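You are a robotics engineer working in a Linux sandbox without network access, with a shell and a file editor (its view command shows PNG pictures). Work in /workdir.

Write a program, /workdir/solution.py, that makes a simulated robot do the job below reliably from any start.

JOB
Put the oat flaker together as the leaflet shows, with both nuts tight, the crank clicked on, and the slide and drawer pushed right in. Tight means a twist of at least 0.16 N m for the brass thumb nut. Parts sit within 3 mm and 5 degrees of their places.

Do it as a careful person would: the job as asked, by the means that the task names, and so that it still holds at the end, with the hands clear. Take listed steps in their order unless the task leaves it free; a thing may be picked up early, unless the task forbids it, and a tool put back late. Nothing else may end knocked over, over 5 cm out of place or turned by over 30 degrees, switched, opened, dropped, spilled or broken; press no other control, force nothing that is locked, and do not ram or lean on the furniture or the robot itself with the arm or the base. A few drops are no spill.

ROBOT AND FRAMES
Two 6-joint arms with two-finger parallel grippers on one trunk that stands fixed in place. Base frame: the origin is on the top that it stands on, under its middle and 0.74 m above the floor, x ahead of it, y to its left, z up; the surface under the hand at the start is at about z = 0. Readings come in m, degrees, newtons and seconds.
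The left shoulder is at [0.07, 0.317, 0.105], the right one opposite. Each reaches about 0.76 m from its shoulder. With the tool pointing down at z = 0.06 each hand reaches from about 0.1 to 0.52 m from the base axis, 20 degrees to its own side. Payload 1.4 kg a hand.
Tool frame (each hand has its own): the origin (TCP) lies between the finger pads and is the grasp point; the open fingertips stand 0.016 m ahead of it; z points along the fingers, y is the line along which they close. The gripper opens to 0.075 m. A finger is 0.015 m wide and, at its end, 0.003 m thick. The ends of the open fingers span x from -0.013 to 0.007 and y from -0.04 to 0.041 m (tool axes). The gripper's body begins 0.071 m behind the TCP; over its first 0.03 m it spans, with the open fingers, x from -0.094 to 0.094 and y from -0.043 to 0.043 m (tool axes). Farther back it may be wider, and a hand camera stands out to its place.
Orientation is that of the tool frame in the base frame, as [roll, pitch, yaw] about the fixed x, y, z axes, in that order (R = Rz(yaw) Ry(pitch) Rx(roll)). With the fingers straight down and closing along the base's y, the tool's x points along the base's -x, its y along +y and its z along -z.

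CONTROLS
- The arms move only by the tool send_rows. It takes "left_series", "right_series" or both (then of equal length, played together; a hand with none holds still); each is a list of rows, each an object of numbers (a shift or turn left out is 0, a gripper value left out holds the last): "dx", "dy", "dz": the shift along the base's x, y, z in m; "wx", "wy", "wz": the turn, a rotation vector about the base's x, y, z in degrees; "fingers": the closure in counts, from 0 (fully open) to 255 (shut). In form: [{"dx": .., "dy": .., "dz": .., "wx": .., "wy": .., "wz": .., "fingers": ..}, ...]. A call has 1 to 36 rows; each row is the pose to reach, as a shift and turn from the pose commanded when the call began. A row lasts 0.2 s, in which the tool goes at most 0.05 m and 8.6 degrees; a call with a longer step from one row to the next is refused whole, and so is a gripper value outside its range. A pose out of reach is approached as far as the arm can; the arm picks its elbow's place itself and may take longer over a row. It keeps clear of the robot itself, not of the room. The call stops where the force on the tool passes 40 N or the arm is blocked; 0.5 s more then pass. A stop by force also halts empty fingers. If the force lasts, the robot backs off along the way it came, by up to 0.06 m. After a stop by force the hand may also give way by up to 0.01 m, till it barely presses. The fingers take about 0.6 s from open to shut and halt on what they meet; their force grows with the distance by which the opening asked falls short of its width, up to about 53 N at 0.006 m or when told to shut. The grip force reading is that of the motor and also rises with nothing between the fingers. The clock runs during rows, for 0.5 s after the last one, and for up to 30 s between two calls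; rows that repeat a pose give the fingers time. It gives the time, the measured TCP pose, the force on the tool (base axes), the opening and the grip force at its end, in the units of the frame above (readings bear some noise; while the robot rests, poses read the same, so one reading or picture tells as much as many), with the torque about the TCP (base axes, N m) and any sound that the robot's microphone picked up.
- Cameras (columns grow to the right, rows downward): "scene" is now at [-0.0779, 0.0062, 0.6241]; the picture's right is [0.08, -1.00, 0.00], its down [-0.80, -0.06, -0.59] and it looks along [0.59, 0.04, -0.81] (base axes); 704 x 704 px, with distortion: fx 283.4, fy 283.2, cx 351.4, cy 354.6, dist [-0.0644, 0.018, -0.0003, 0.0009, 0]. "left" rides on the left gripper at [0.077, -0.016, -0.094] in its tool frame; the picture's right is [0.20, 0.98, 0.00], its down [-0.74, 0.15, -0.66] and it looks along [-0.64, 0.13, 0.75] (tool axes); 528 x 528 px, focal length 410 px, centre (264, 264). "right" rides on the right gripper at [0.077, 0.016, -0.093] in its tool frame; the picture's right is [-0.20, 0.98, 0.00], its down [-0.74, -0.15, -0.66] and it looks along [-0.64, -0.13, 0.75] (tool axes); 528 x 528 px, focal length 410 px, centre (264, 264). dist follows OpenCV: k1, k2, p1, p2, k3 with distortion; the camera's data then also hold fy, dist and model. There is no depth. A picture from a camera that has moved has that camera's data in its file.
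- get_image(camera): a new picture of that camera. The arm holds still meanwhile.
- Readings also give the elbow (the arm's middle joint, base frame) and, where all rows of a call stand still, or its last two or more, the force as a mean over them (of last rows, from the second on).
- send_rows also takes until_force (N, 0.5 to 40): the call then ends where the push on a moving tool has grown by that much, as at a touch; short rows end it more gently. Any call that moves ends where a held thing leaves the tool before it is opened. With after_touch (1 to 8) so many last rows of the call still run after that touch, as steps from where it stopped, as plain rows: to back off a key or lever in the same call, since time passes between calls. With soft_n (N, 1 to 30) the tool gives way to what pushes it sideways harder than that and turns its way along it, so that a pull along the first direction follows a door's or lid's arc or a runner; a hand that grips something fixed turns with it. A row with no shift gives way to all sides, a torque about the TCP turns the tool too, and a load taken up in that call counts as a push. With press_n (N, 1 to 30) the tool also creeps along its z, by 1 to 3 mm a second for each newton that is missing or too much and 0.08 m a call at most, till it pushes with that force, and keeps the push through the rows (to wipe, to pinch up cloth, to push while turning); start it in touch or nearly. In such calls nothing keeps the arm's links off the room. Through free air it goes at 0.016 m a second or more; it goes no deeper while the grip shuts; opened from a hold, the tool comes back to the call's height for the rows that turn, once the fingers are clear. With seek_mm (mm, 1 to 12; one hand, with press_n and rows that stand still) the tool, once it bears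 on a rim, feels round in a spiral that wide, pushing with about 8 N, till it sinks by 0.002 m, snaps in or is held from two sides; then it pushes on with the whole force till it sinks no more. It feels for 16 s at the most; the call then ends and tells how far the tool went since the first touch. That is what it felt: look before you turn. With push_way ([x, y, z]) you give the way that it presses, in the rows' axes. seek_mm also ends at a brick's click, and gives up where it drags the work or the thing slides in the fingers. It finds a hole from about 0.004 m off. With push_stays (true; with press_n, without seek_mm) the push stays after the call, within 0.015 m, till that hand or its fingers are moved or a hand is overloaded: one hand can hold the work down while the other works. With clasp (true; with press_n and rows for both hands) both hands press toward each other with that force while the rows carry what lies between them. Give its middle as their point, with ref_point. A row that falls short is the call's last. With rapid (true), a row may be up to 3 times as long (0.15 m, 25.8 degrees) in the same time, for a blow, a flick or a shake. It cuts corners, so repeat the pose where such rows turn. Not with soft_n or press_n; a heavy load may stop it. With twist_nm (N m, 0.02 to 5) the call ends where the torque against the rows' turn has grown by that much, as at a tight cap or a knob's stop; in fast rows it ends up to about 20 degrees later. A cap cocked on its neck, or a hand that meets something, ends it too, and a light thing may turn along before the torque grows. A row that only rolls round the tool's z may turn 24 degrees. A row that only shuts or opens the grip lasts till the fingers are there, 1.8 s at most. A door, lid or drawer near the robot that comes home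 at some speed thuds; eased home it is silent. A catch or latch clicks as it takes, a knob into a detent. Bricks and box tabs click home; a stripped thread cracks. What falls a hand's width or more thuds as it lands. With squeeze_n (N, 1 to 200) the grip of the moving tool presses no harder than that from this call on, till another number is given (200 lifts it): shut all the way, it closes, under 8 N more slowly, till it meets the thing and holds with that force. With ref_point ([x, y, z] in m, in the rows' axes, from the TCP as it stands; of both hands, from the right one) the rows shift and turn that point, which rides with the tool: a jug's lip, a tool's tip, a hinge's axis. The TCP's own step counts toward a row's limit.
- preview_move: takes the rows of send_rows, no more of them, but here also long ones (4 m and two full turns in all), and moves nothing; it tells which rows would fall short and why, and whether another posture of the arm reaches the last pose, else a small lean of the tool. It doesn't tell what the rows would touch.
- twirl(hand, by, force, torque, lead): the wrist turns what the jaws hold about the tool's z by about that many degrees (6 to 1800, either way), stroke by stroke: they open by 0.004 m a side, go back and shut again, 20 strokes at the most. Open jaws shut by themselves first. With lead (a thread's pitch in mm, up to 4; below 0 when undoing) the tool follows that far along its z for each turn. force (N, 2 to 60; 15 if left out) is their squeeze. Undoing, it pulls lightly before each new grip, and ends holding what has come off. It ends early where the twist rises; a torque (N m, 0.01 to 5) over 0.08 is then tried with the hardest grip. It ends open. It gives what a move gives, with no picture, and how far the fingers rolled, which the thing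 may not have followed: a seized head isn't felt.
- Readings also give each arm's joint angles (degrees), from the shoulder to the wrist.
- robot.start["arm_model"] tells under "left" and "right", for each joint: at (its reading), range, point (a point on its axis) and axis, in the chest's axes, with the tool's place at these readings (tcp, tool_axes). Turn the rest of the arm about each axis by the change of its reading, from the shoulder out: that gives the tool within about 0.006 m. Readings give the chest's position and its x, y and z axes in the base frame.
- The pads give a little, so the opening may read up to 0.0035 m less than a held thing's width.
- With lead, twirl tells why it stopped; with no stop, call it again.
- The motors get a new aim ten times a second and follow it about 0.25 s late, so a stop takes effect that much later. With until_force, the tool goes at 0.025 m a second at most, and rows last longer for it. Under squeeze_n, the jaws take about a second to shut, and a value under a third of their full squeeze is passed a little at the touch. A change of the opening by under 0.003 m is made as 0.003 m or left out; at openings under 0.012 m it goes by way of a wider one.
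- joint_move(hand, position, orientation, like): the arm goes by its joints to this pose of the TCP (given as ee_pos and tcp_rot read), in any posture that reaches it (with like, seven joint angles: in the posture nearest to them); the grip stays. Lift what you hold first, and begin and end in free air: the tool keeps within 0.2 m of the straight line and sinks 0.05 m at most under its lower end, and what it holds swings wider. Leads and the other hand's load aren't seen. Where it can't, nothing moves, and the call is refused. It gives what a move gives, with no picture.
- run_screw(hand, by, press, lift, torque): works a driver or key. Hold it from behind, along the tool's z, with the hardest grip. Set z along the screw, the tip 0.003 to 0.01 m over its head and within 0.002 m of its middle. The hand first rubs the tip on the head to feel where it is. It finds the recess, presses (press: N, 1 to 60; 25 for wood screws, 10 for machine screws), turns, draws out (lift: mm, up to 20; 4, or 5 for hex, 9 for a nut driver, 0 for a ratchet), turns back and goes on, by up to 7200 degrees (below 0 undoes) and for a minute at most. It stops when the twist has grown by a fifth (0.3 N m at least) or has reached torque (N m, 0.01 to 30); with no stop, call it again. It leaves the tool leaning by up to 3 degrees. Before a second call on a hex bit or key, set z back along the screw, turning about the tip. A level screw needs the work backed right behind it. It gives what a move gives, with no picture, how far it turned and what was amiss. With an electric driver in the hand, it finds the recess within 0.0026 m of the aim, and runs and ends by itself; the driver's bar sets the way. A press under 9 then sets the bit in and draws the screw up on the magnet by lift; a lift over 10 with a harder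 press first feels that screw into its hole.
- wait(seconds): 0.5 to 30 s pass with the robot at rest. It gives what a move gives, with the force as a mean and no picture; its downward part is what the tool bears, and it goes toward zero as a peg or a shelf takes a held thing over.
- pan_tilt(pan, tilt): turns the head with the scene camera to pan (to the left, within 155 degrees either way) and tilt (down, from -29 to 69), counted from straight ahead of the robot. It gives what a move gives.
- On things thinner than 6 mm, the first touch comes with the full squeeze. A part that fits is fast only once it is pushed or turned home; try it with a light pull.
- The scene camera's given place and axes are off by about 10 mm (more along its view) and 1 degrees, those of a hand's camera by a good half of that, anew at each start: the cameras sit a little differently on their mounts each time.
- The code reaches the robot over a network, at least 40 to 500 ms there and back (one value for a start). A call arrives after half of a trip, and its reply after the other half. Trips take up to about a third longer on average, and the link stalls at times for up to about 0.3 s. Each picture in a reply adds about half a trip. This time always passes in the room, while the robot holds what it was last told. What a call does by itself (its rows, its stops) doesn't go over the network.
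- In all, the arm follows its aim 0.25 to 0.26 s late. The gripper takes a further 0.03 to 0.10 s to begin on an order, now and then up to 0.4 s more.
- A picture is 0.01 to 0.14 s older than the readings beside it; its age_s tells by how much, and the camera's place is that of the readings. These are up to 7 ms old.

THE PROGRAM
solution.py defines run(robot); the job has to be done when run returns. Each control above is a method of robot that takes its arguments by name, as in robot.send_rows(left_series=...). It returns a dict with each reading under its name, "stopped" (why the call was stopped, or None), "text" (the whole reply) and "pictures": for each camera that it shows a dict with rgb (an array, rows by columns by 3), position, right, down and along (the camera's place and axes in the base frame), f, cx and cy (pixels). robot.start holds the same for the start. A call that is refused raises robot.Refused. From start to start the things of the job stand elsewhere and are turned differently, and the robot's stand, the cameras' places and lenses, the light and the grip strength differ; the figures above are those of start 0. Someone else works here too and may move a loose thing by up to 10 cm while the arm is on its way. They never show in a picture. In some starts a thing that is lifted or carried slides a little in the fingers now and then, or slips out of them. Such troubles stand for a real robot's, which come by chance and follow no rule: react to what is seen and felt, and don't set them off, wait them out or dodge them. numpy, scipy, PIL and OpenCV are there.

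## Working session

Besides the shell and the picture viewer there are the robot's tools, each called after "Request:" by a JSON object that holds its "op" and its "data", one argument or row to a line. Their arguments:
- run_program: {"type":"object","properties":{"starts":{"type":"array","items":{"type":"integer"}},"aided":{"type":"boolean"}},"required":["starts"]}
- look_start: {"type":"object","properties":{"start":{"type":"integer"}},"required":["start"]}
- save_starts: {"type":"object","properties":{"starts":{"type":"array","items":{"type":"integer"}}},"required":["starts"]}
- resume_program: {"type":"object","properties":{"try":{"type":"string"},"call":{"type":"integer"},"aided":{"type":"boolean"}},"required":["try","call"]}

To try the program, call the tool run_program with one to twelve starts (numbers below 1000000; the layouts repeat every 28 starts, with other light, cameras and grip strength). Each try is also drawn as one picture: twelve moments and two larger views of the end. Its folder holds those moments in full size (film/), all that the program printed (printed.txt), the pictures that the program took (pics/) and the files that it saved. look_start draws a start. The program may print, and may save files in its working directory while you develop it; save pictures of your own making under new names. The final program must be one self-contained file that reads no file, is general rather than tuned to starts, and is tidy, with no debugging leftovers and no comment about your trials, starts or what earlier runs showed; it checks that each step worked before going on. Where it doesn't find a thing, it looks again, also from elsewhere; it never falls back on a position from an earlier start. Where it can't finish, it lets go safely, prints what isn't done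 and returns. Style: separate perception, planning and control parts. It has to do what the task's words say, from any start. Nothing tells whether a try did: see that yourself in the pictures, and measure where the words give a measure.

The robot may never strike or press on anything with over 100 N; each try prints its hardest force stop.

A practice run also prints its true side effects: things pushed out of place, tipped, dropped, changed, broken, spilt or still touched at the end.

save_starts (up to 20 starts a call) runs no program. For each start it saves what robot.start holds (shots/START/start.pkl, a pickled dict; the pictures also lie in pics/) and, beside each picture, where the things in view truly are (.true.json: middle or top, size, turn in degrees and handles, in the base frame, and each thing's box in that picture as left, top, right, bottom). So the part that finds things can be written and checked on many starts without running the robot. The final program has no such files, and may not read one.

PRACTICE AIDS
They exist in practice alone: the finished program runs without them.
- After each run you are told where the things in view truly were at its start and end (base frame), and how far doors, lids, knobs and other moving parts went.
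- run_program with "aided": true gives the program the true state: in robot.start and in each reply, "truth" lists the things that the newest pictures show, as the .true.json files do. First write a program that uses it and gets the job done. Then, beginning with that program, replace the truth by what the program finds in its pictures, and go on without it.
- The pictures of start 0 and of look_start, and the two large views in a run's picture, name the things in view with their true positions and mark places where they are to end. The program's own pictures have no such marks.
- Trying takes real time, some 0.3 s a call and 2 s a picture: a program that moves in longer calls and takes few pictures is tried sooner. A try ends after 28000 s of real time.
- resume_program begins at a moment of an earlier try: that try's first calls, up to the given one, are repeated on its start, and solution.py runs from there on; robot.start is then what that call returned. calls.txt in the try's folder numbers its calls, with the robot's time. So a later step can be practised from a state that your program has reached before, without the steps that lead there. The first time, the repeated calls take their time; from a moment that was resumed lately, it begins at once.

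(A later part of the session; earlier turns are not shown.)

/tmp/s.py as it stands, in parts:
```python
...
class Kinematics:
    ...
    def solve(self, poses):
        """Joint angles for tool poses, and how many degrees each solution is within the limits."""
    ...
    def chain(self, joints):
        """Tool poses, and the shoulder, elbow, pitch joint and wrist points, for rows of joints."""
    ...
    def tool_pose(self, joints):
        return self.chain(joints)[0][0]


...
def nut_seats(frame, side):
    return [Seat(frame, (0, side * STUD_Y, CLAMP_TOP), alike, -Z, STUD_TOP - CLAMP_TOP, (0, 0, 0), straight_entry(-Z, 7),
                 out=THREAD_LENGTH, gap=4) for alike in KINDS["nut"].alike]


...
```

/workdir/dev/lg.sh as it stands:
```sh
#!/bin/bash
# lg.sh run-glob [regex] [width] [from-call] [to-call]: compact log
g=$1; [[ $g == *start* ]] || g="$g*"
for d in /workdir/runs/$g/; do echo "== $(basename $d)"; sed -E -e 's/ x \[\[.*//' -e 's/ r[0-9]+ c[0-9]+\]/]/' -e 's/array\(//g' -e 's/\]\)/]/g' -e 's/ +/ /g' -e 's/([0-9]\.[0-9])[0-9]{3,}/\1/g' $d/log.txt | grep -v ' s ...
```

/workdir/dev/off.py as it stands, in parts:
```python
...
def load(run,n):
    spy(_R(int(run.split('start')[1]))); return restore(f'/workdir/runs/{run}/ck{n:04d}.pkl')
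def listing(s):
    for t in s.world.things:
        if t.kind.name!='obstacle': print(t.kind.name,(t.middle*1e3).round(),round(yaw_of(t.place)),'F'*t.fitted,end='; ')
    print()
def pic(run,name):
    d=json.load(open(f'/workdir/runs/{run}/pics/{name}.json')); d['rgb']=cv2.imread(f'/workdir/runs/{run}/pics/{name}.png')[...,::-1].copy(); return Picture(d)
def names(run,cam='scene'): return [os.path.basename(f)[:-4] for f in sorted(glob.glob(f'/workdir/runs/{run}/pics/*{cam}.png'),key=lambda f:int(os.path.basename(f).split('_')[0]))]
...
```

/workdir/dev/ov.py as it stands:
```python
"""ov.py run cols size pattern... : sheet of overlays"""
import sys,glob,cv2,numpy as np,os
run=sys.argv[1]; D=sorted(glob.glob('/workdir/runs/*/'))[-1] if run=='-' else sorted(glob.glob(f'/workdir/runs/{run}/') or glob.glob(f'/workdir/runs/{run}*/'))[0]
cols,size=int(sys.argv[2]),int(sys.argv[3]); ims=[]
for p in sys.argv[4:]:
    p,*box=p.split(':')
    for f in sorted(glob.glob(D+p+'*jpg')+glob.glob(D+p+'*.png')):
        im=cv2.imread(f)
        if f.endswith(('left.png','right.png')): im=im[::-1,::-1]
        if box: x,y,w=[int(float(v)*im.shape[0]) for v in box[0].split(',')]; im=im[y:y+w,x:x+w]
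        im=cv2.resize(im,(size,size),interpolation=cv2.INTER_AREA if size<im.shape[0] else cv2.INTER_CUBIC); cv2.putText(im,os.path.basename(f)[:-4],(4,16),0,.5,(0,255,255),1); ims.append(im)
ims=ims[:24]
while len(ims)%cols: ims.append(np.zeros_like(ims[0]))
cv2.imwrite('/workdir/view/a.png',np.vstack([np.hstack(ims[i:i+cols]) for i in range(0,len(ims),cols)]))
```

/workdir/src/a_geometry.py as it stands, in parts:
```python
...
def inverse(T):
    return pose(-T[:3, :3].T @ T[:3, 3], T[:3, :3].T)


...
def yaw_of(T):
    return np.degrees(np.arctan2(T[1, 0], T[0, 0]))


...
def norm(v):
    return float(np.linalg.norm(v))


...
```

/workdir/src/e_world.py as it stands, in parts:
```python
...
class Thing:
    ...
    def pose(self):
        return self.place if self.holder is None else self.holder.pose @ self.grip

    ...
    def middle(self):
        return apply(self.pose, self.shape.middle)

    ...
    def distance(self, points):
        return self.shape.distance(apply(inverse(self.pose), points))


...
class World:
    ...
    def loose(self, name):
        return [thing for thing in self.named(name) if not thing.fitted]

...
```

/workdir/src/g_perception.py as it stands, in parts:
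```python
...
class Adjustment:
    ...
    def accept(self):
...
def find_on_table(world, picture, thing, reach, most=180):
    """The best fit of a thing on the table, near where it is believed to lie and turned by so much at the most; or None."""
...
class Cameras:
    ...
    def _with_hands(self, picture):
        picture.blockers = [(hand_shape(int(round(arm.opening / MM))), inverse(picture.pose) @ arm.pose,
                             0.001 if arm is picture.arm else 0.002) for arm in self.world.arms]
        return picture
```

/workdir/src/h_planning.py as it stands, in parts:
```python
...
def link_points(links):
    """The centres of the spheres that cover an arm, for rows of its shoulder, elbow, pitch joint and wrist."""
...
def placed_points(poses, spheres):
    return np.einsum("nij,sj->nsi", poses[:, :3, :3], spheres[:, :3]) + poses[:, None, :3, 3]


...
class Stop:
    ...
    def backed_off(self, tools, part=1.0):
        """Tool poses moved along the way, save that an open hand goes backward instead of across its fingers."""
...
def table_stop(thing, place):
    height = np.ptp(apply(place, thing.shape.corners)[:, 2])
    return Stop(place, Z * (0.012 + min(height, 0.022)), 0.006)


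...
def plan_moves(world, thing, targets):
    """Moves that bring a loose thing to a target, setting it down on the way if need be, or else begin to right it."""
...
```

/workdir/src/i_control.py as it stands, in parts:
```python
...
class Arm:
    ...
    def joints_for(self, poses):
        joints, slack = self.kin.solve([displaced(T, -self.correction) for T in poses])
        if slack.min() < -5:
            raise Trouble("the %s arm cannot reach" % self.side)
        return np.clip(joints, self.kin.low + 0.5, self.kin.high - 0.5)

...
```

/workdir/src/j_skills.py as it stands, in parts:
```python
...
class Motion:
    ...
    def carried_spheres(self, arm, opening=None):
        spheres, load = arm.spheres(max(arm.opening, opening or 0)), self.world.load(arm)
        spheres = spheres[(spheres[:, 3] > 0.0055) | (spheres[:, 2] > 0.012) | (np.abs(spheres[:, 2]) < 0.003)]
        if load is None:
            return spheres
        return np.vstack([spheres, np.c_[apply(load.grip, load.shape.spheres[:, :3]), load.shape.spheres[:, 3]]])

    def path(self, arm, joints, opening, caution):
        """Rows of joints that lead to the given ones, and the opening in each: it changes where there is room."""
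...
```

```bash
cd /workdir; grep -A6 '^\[441 ' runs/057_start74/log.txt | head -3 | cut -c1-900; cat > /tmp/t.py <<'EOF'
exec(open('/workdir/dev/off.py').read())
run='057_start74'
s=load(run,433); listing(s); w=s.world; a=s.right
N=names(run,'right'); calls=[l.split() for l in open(f'/workdir/runs/{run}/calls.txt')]
print([' '.join(c) for c in calls[432:448]])
k=[i for i,c in enumerate(calls) if 'get_image' in c and int(c[0])<=439]; allp=sorted(glob.glob(f'/workdir/runs/{run}/pics/*.png'),key=lambda f:int(os.path.basename(f).split('_')[0]))
print(len(k),[os.path.basename(f) for f in allp[len(k)+1:len(k)+5]])
EOF
python3 /tmp/t.py
```

```text
[441 716s r718 c47]   call send_rows {} stopped: stopped in row 14 (right hand): the force on the tool passed its limit at 43 N (the readings are from after the stop); the commanded pose is now the measured one | stops so far: 2, the hardest at 43 N / stopped in row 14 (right hand): the force on the tool passed its limit at 43 N (the readings are from after the stop); the commanded pose is now the measured one
[441 716s r718 c47] TROUBLE left nut an arm was stopped: stopped in row 14 (right hand): the force on the tool passed its limit at 43 N (the readings are from after the stop); the commanded pose is now the measured one
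[446 726s r726 c47]   fit locate nut nut 0.80/141 x [[0.0, 0.0, -0.8, -0.3, -0.1, -0.0], [-0.0, -0.4, 0.0, 0.0, 0.0, 0.6]]
nut [ 178. -178.    8.] -2 ; nut [ 232. -102.    8.] -3 ; drawer [ 345. -588.   28.] -118 ; bush [ 362. -160.  119.] -1 F; bush [ 331. -159.  119.] -1 F; clamp [ 346. -160.  135.] 179 F; bush [333. -57. 119.] -1 F; bush [364. -58. 119.] 179 F; lid [ 527. -442.   19.] 61 ; slide [ 261. -383.    9.] 120 ; frame [ 340. -108.   79.] -1 ; hopper [ 565. -209.   56.] -32 ; clamp [349. -57. 135.] -1 F; leaflet [626. 176. 132.] -3 ; crank [ 262. -262.   10.] -170 ; bowl [ 674. -663.   37.] 4 ; roller rest [484. 130.  12.] -7 ; long roller [ 332. -114.  118.] -1 F; short roller [ 363. -109.  118.] -1 F; guard block [259. 145.   9.] 168 ; guard [ 386. -109.  109.] 179 F; guard [ 309. -108.  109.] 179 F; 
['433 695.5 s get_image', '434 696.7 s preview_move', '435 704.2 s send_rows', '436 705.2 s joint_move', '437 705.8 s preview_move', '438 710.8 s send_rows', '439 711.0 s get_image', '440 712.3 s preview_move', '441 715.7 s send_rows', '442 716.1 s preview_move', '443 724.0 s send_rows', '444 725.0 s send_rows', '445 725.9 s joint_move', '446 726.2 s get_image', '447 727.4 s preview_move', '448 732.1 s send_rows']
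98 ['480_left.png', '487_right.png', '494_right.png', '497_right.png']
```

```bash
cd /workdir; cat >> dev/off.py <<'EOF'
def name_at(run,call):
    """the picture that the last get_image up to this call took"""
    k=sum('get_image' in l and int(l.split()[0])<=call for l in open(f'/workdir/runs/{run}/calls.txt'))
    return [os.path.basename(f)[:-4] for f in sorted(glob.glob(f'/workdir/runs/{run}/pics/*.png'),key=lambda f:int(os.path.basename(f).split('_')[0]))][k+2]
def put(s,run,call):
    """sets the arm that took that picture to its pose then"""
    nm=name_at(run,call); a=s.left if 'left' in nm else s.right; p=pic(run,nm)
    a.read_pose=p.pose@inverse(a.nominal_camera); a.aim=a.joints; a.correction=np.zeros(6); p.arm=a; p.pose=a.pose@a.camera; return a,s.cameras._with_hands(p)
def parked(s,a,post=None):
    a.aim=np.array(post or ASIDE,float)*[1 if a is s.left else -1,1,1,1,1,1]; a.read_pose=a.nominal.tool_pose(a.aim); a.correction=np.zeros(6)
def nearest(s,a,rows,opening=None):
    S=s.carried_spheres(a,opening); T,links=a.kin.chain(rows); P=np.concatenate([placed_points(T,S),link_points(links)],1); R=np.r_[S[:,3],LINK_RADII]
    for i,p in enumerate(P):
        out=[(((t.distance(p)-R)[:len(S)].min()),t.kind.name,(t.distance(p)-R)[:len(S)].argmin()) for t in s.world.things if t.holder is not a]+[((p[:,2]-R)[:len(S)].min(),'table',(p[:,2]-R)[:len(S)].argmin())]
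        d,n,k=min(out); dl,nl=min(((t.distance(p[len(S)+2:])-LINK_RADII[2:]).min(),t.kind.name) for t in s.world.things if t.holder is not a)
        print(i+1,rows[i].round(),'%.0f'%(d*1e3),n,(S[k]*1e3).round(),'link %.0f'%(dl*1e3),nl)
EOF
cat > /tmp/t.py <<'EOF'
exec(open('/workdir/dev/off.py').read())
run='057_start74'
s=load(run,433); w=s.world; parked(s,s.left); a,p=put(s,run,439); a.opening=.075
th=[t for t in w.loose('nut') if t.middle[0]>.2][0]; f=find_on_table(w,p,th,.03); f.accept(); print(th.middle,yaw_of(th.place))
src=table_stop(th,th.place)
g=min(range(len(th.kind.grasps)),key=lambda g:norm((th.place@th.kind.grasps[g])[:3,2]-[.3,.16,-.94])+(a.kin.solve(th.place@th.kind.grasps[g])[1][0]<2)); 
m=plan_moves(w,th,nut_seats(w.frame,1)); print(g,m[0].grasp); g=m[0].grasp
tool=th.place@th.kind.grasps[g]; print(tool[:3,:3].T); q=a.joints_for([src.backed_off(tool)])[0]; print(a.aim,q)
rows,op=s.path(a,q,.0358,0); nearest(s,a,rows,.075)
EOF
python3 /tmp/t.py; python3 dev/ov.py 057_start74 3 400 o0439 o0446 o0449
```

```text
[ 0.23 -0.1   0.01] -5.3162058418737725
216 242
[[-0.72 -0.6  -0.34]
 [-0.64  0.77 -0.  ]
 [ 0.26  0.22 -0.94]]
[ 11.48 -31.76 160.09  22.22  47.82  54.77] [ 50.62  -8.81 130.19  37.45  89.3   10.03]
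1 [ 13. -31. 159.  23.  49.  53.] 7 frame [-84.  50. -60.  12.] link 72 clamp
2 [ 14. -31. 158.  23.  50.  52.] 3 frame [-84.  50. -60.  12.] link 70 clamp
3 [ 15. -31. 157.  24.  51.  51.] -1 frame [-84.  50. -60.  12.] link 69 clamp
4 [ 16. -30. 156.  24.  52.  50.] -4 frame [-84.  50. -60.  12.] link 68 clamp
5 [ 17. -30. 155.  24.  53.  49.] -4 frame [-84.  50. -60.  12.] link 67 clamp
6 [ 18. -30. 154.  25.  54.  48.] -2 frame [-84.  50. -60.  12.] link 66 clamp
7 [ 19. -29. 153.  25.  55.  47.] 1 frame [-84.  50. -60.  12.] link 66 clamp
8 [ 20. -29. 152.  25.  57.  45.] 5 frame [-84.  50. -60.  12.] link 67 clamp
9 [ 21. -29. 150.  26.  58.  44.] 7 guard [-84.  50. -60.  12.] link 68 clamp
10 [ 22. -28. 149.  26.  59.  42.] 12 guard [-84.  50. -60.  12.] link 70 clamp
11 [ 24. -28. 147.  27.  61.  40.] 11 frame [-80.   0. -82.  20.] link 72 clamp
12 [ 26. -27. 145.  28.  63.  38.] 13 frame [-80.   0. -82.  20.] link 75 clamp
13 [ 28. -27. 143.  29.  65.  36.] 14 frame [-80. -26. -82.  20.] link 79 clamp
14 [ 30. -26. 141.  29.  67.  34.] 11 frame [-84. -50. -60.  12.] link 84 clamp
15 [ 31. -26. 140.  30.  69.  32.] 7 clamp [-84. -50. -60.  12.] link 88 clamp
16 [ 32. -25. 139.  30.  70.  31.] 2 clamp [-84. -50. -60.  12.] link 92 clamp
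17 [ 33. -25. 138.  31.  71.  30.] -1 clamp [-84. -50. -60.  12.] link 94 clamp
18 [ 34. -25. 137.  31.  72.  29.] 0 clamp [-84. -50. -60.  12.] link 96 clamp
19 [ 35. -24. 136.  31.  73.  28.] 4 frame [-50. -49. -48.  12.] link 99 clamp
20 [ 36. -24. 134.  32.  74.  26.] 6 frame [-40. -46. -34.   8.] link 103 clamp
21 [ 38. -24. 133.  32.  76.  25.] 7 frame [-40. -46. -34.   8.] link 108 clamp
22 [ 39. -23. 131.  33.  77.  23.] 12 frame [-40. -46. -34.   8.] link 113 clamp
23 [ 41. -22. 130.  34.  79.  21.] 15 guard [-40. -46. -34.   8.] link 118 clamp
24 [ 43. -20. 130.  34.  81.  19.] 12 guard [-40. -46. -34.   8.] link 112 clamp
25 [ 44. -18. 130.  35.  82.  18.] 9 guard [-50. -49. -48.  12.] link 106 clamp
26 [ 45. -17. 130.  35.  83.  16.] 7 guard [-50. -49. -48.  12.] link 102 clamp
27 [ 46. -15. 130.  36.  84.  15.] 7 guard [-50. -49. -48.  12.] link 99 guard
28 [ 47. -14. 130.  36.  85.  14.] 4 guard [-65. -50. -60.  12.] link 95 guard
29 [ 48. -13. 130.  36.  86.  13.] 2 guard [-84. -50. -60.  12.] link 92 guard
30 [ 48. -12. 130.  37.  87.  12.] -3 guard [-84. -50. -60.  12.] link 88 guard
31 [ 49. -11. 130.  37.  88.  12.] -8 guard [-84. -50. -60.  12.] link 84 clamp
32 [ 50. -10. 130.  37.  89.  11.] -10 guard [-84. -50. -60.  12.] link 80 clamp
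33 [ 51.  -9. 130.  37.  89.  10.] -8 guard [-84. -50. -60.  12.] link 76 clamp
```

View /workdir/view/a.png

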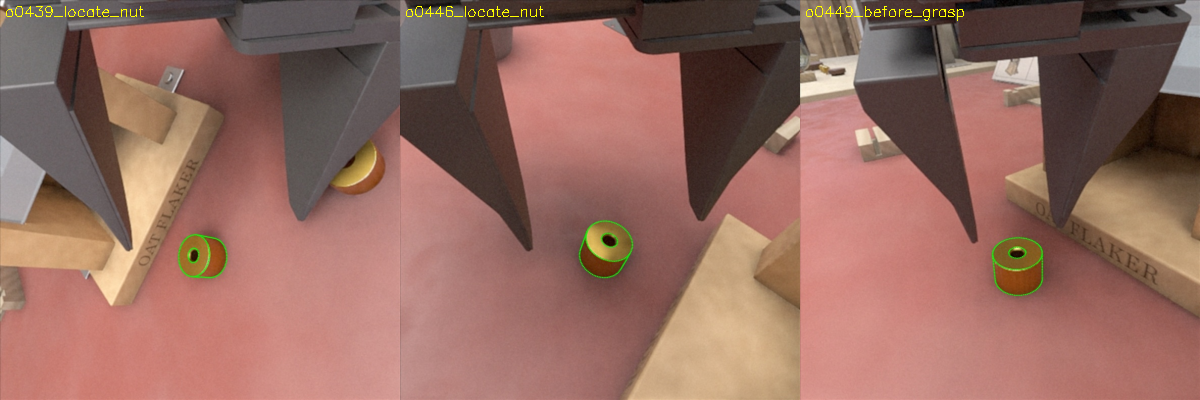

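```bash
cd /workdir; N=400 dev/lg.sh 057_start76 'TROUBLE|BUG|no path|shove|CHECK|found|retrace|leant|thud' 130 | grep -v "call send_rows" | awk '{k=$0; sub(/^\[[^]]*\]/,"",k); gsub(/[0-9]/,"",k); if (k!=p) print; p=k}' | head -50; N=40 dev/lg.sh 057_start72 'moves|TROUBLE|entered|sunk|pushed|error|CHECK|closed|no path|align|sight' 190 823 903
```

```text
== 057_start76
[61 97s] CHECKPOINT calibrated
[83 124s] CHECKPOINT back left bush
[93 135s] TROUBLE back right bush an arm was stopped: stopped in row 3 (right hand): the held thing left the tool; the commanded p
[100 148s] found bush 1.35 [165.51 -7.74 10.55]
[121 179s] CHECKPOINT back right bush
[149 225s] CHECKPOINT front left bush
[159 244s] found bush 1.44 [486.52 -10.52 10.54]
[173 276s] TROUBLE front right bush the fingers missed the bush
[229 358s] CHECKPOINT front right bush
[263 406s] CHECKPOINT short roller
[291 446s] CHECKPOINT long roller
[351 530s] TROUBLE back guard the guard does not go in
[366 550s] CHECKPOINT back guard
[388 575s] CHECKPOINT front guard
[416 613s] CHECKPOINT left clamp
[444 654s] CHECKPOINT right clamp
[455 672s] TROUBLE left nut the hand cannot get at the nut
[549 890s] CHECKPOINT left nut
[644 1114s] CHECKPOINT right nut
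[653 1132s] TROUBLE crank the crank is not where it lay
[660 1147s] found crank 1.17 [ 376.01 -263.65 10. ]
[721 1243s] CHECKPOINT crank
[760 1298s] CHECKPOINT hopper
[772 1314s] TROUBLE slide an arm was stopped: stopped in row 3 (right hand): the held thing left the tool; the commanded pose is n
[779 1324s] found slide 1.48 [ 236.36 -359.68 8.59]
[820 1387s] CHECKPOINT slide
[830 1400s] no path right 0
[830 1400s] TROUBLE drawer the right arm has no way there
[846 1426s] no path right 0
[846 1426s] TROUBLE drawer the right arm has no way there
[862 1450s] no path right 0
[862 1450s] TROUBLE drawer the right arm has no way there
[880 1479s] ODD send_rows {'heard': 'thud'}
[880 1479s] TROUBLE drawer an arm was stopped: stopped in row 21 (right hand): the held thing left the tool; the commanded pose is
[889 1497s] ODD send_rows {'the left upper arm leant on something, up to 18 N': ''}
[895 1504s] ODD send_rows {'the left upper arm leant on something, up to 43 N': '', 'hardest press of base, trunk or arm so far': 
[937 1537s] ODD send_rows {'the left upper arm leant on something, up to 8 N': '', 'hardest press of base, trunk or arm so far': '
[939 1540s] ODD send_rows {'the left upper arm leant on something, up to 41 N': '', 'hardest press of base, trunk or arm so far': 
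[947 1547s] ODD send_rows {'the left upper arm leant on something, up to 4 N': '', 'hardest press of base, trunk or arm so far': '
[949 1548s] ODD send_rows {'the left upper arm leant on something, up to 21 N': '', 'hardest press of base, trunk or arm so far': 
[1129 1907s] ODD send_rows {'the left upper arm leant on something, up to 30 N': '', 'hardest press of base, trunk or arm so far':
[1131 1911s] ODD send_rows {'the left upper arm leant on something, up to 5 N': '', 'hardest press of base, trunk or arm so far': 
[1133 1912s] ODD send_rows {'the left upper arm leant on something, up to 35 N': '', 'hardest press of base, trunk or arm so far':
[1247 2150s] ODD send_rows {'the left upper arm leant on something, up to 9 N': '', 'hardest press of base, trunk or arm so far': 
[1269 2198s] TROUBLE drawer no drawer is to be found
[1314 2290s] ODD send_rows {'the left upper arm leant on something, up to 35 N': '', 'hardest press of base, trunk or arm so far':
[1316 2295s] ODD send_rows {'the left upper arm leant on something, up to 7 N': '', 'hardest press of base, trunk or arm so far': 
[1318 2296s] ODD send_rows {'the left upper arm leant on something, up to 29 N': '', 'hardest press of base, trunk or arm so far':
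[1320 2302s] ODD send_rows {'the left upper arm leant on something, up to 7 N': '', 'hardest press of base, trunk or arm so far': 
== 057_start72
[823 1592s] error hopper [-0.37 -1.37 0.37 0.1 -0.08 -0.24]
[823 1592s] CHECKPOINT hopper
[829 1605s] moves slide [ 308.4 -306.67 8.61] [('right', 13, [ 0., 0., -1.], [148. , 48.96]), ('left', 6, [ 0.5 , 0. , -0.87], [256.26, 1.68])]
[834 1614s] closed 29.0 28.8 [-0.2 -0.78 0.24 0.4 0.19 -0.17] [1. 0.5 1.5]
[836 1615s] fit sight slide 0.80/198
[836 1615s] no path right 0
[836 1615s] TROUBLE slide the right arm has no way there
[836 1615s] no path right 0
[836 1615s] no path right 0
[836 1615s] no path right 0
[845 1652s] moves slide [137.99 -77.62 8.6 ] [('left', 6, [ 0.5 , 0. , -0.87], [256.26, 1.68])]
[847 1658s] no path left 0
[847 1658s] moves slide [137.99 -77.62 8.6 ] [('left', 12, [ 0., 0., -1.], [257.83, 477.83]), ('left', 6, [ 0.5 , 0. , -0.87], [256.26, 1.68])]
[847 1658s] no path left 0
[847 1658s] moves slide [137.99 -77.62 8.6 ] [('right', 13, [ 0., 0., -1.], [128. , -51.04]), ('left', 6, [ 0.5 , 0. , -0.87], [256.26, 1.68])]
[852 1680s] closed 29.0 28.8 [-0.31 0.45 -0.29 -0.09 -0.09 -0.08] [ 0.1 -1.9 0.9]
[854 1682s] fit sight slide 0.74/196
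[863 1693s] moves slide [141.62 -79.53 8.6 ] [('left', 6, [ 0.5 , 0. , -0.87], [256.26, 1.68])]
[870 1713s] closed 29.0 28.8 [-1.37 -0.02 -0.02 0.12 -0.18 0.1 ] [-0.1 -0.5 3.3]
[872 1714s] fit sight slide 0.68/132
[880 1726s] fit sight slide 0.75/335 hopper 0.77/692
[883 1730s] fit sight slide 0.73/365 hopper 0.76/658
[884 1735s] entered 0 short 1.4 [-1.22 0.49 0.16 -0.16 0.04 -0.29] [-0.3 1.9 -1.7]
[885 1737s] sunk 1.5 short -0.9 [ 0.97 -1.23 -0.13 -0.17 0.13 -0.24] [-0.4 4.7 -4.5]
[890 1741s] error slide [-39.14 -0.26 -0.77 0.34 -0.47 0.13]
[896 1754s] fit align hopper 0.75/507 slide 0.70/94
[898 1760s] pushed 3 None [-5.15 1.14 -4.58 0.86 0.11 -0.51] [-7.3 2.1 1.1]
[903 1770s] error slide [ 0.1 -1.14 -0.33 0.19 1.23 1.23]
[903 1770s] CHECKPOINT slide
```

```bash
cd /workdir; ls; wc -l src/*.py; ls snap
```

```text
dev
old
pics
runs
shots
snap
solution.py
src
start0
view
    94 src/a_geometry.py
   127 src/b_shapes.py
   144 src/c_parts.py
    81 src/d_kinematics.py
   218 src/e_world.py
   232 src/f_vision.py
   300 src/g_perception.py
   153 src/g_survey.py
   472 src/h_planning.py
   173 src/h_seats.py
   168 src/i_control.py
   278 src/j_skills.py
   228 src/k_handling.py
   118 src/l_fastening.py
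   143 src/m_job.py
  2929 total
s01
s02
s03
s04
s05
s06
s07
s08
s09
s10
s11
s12
```

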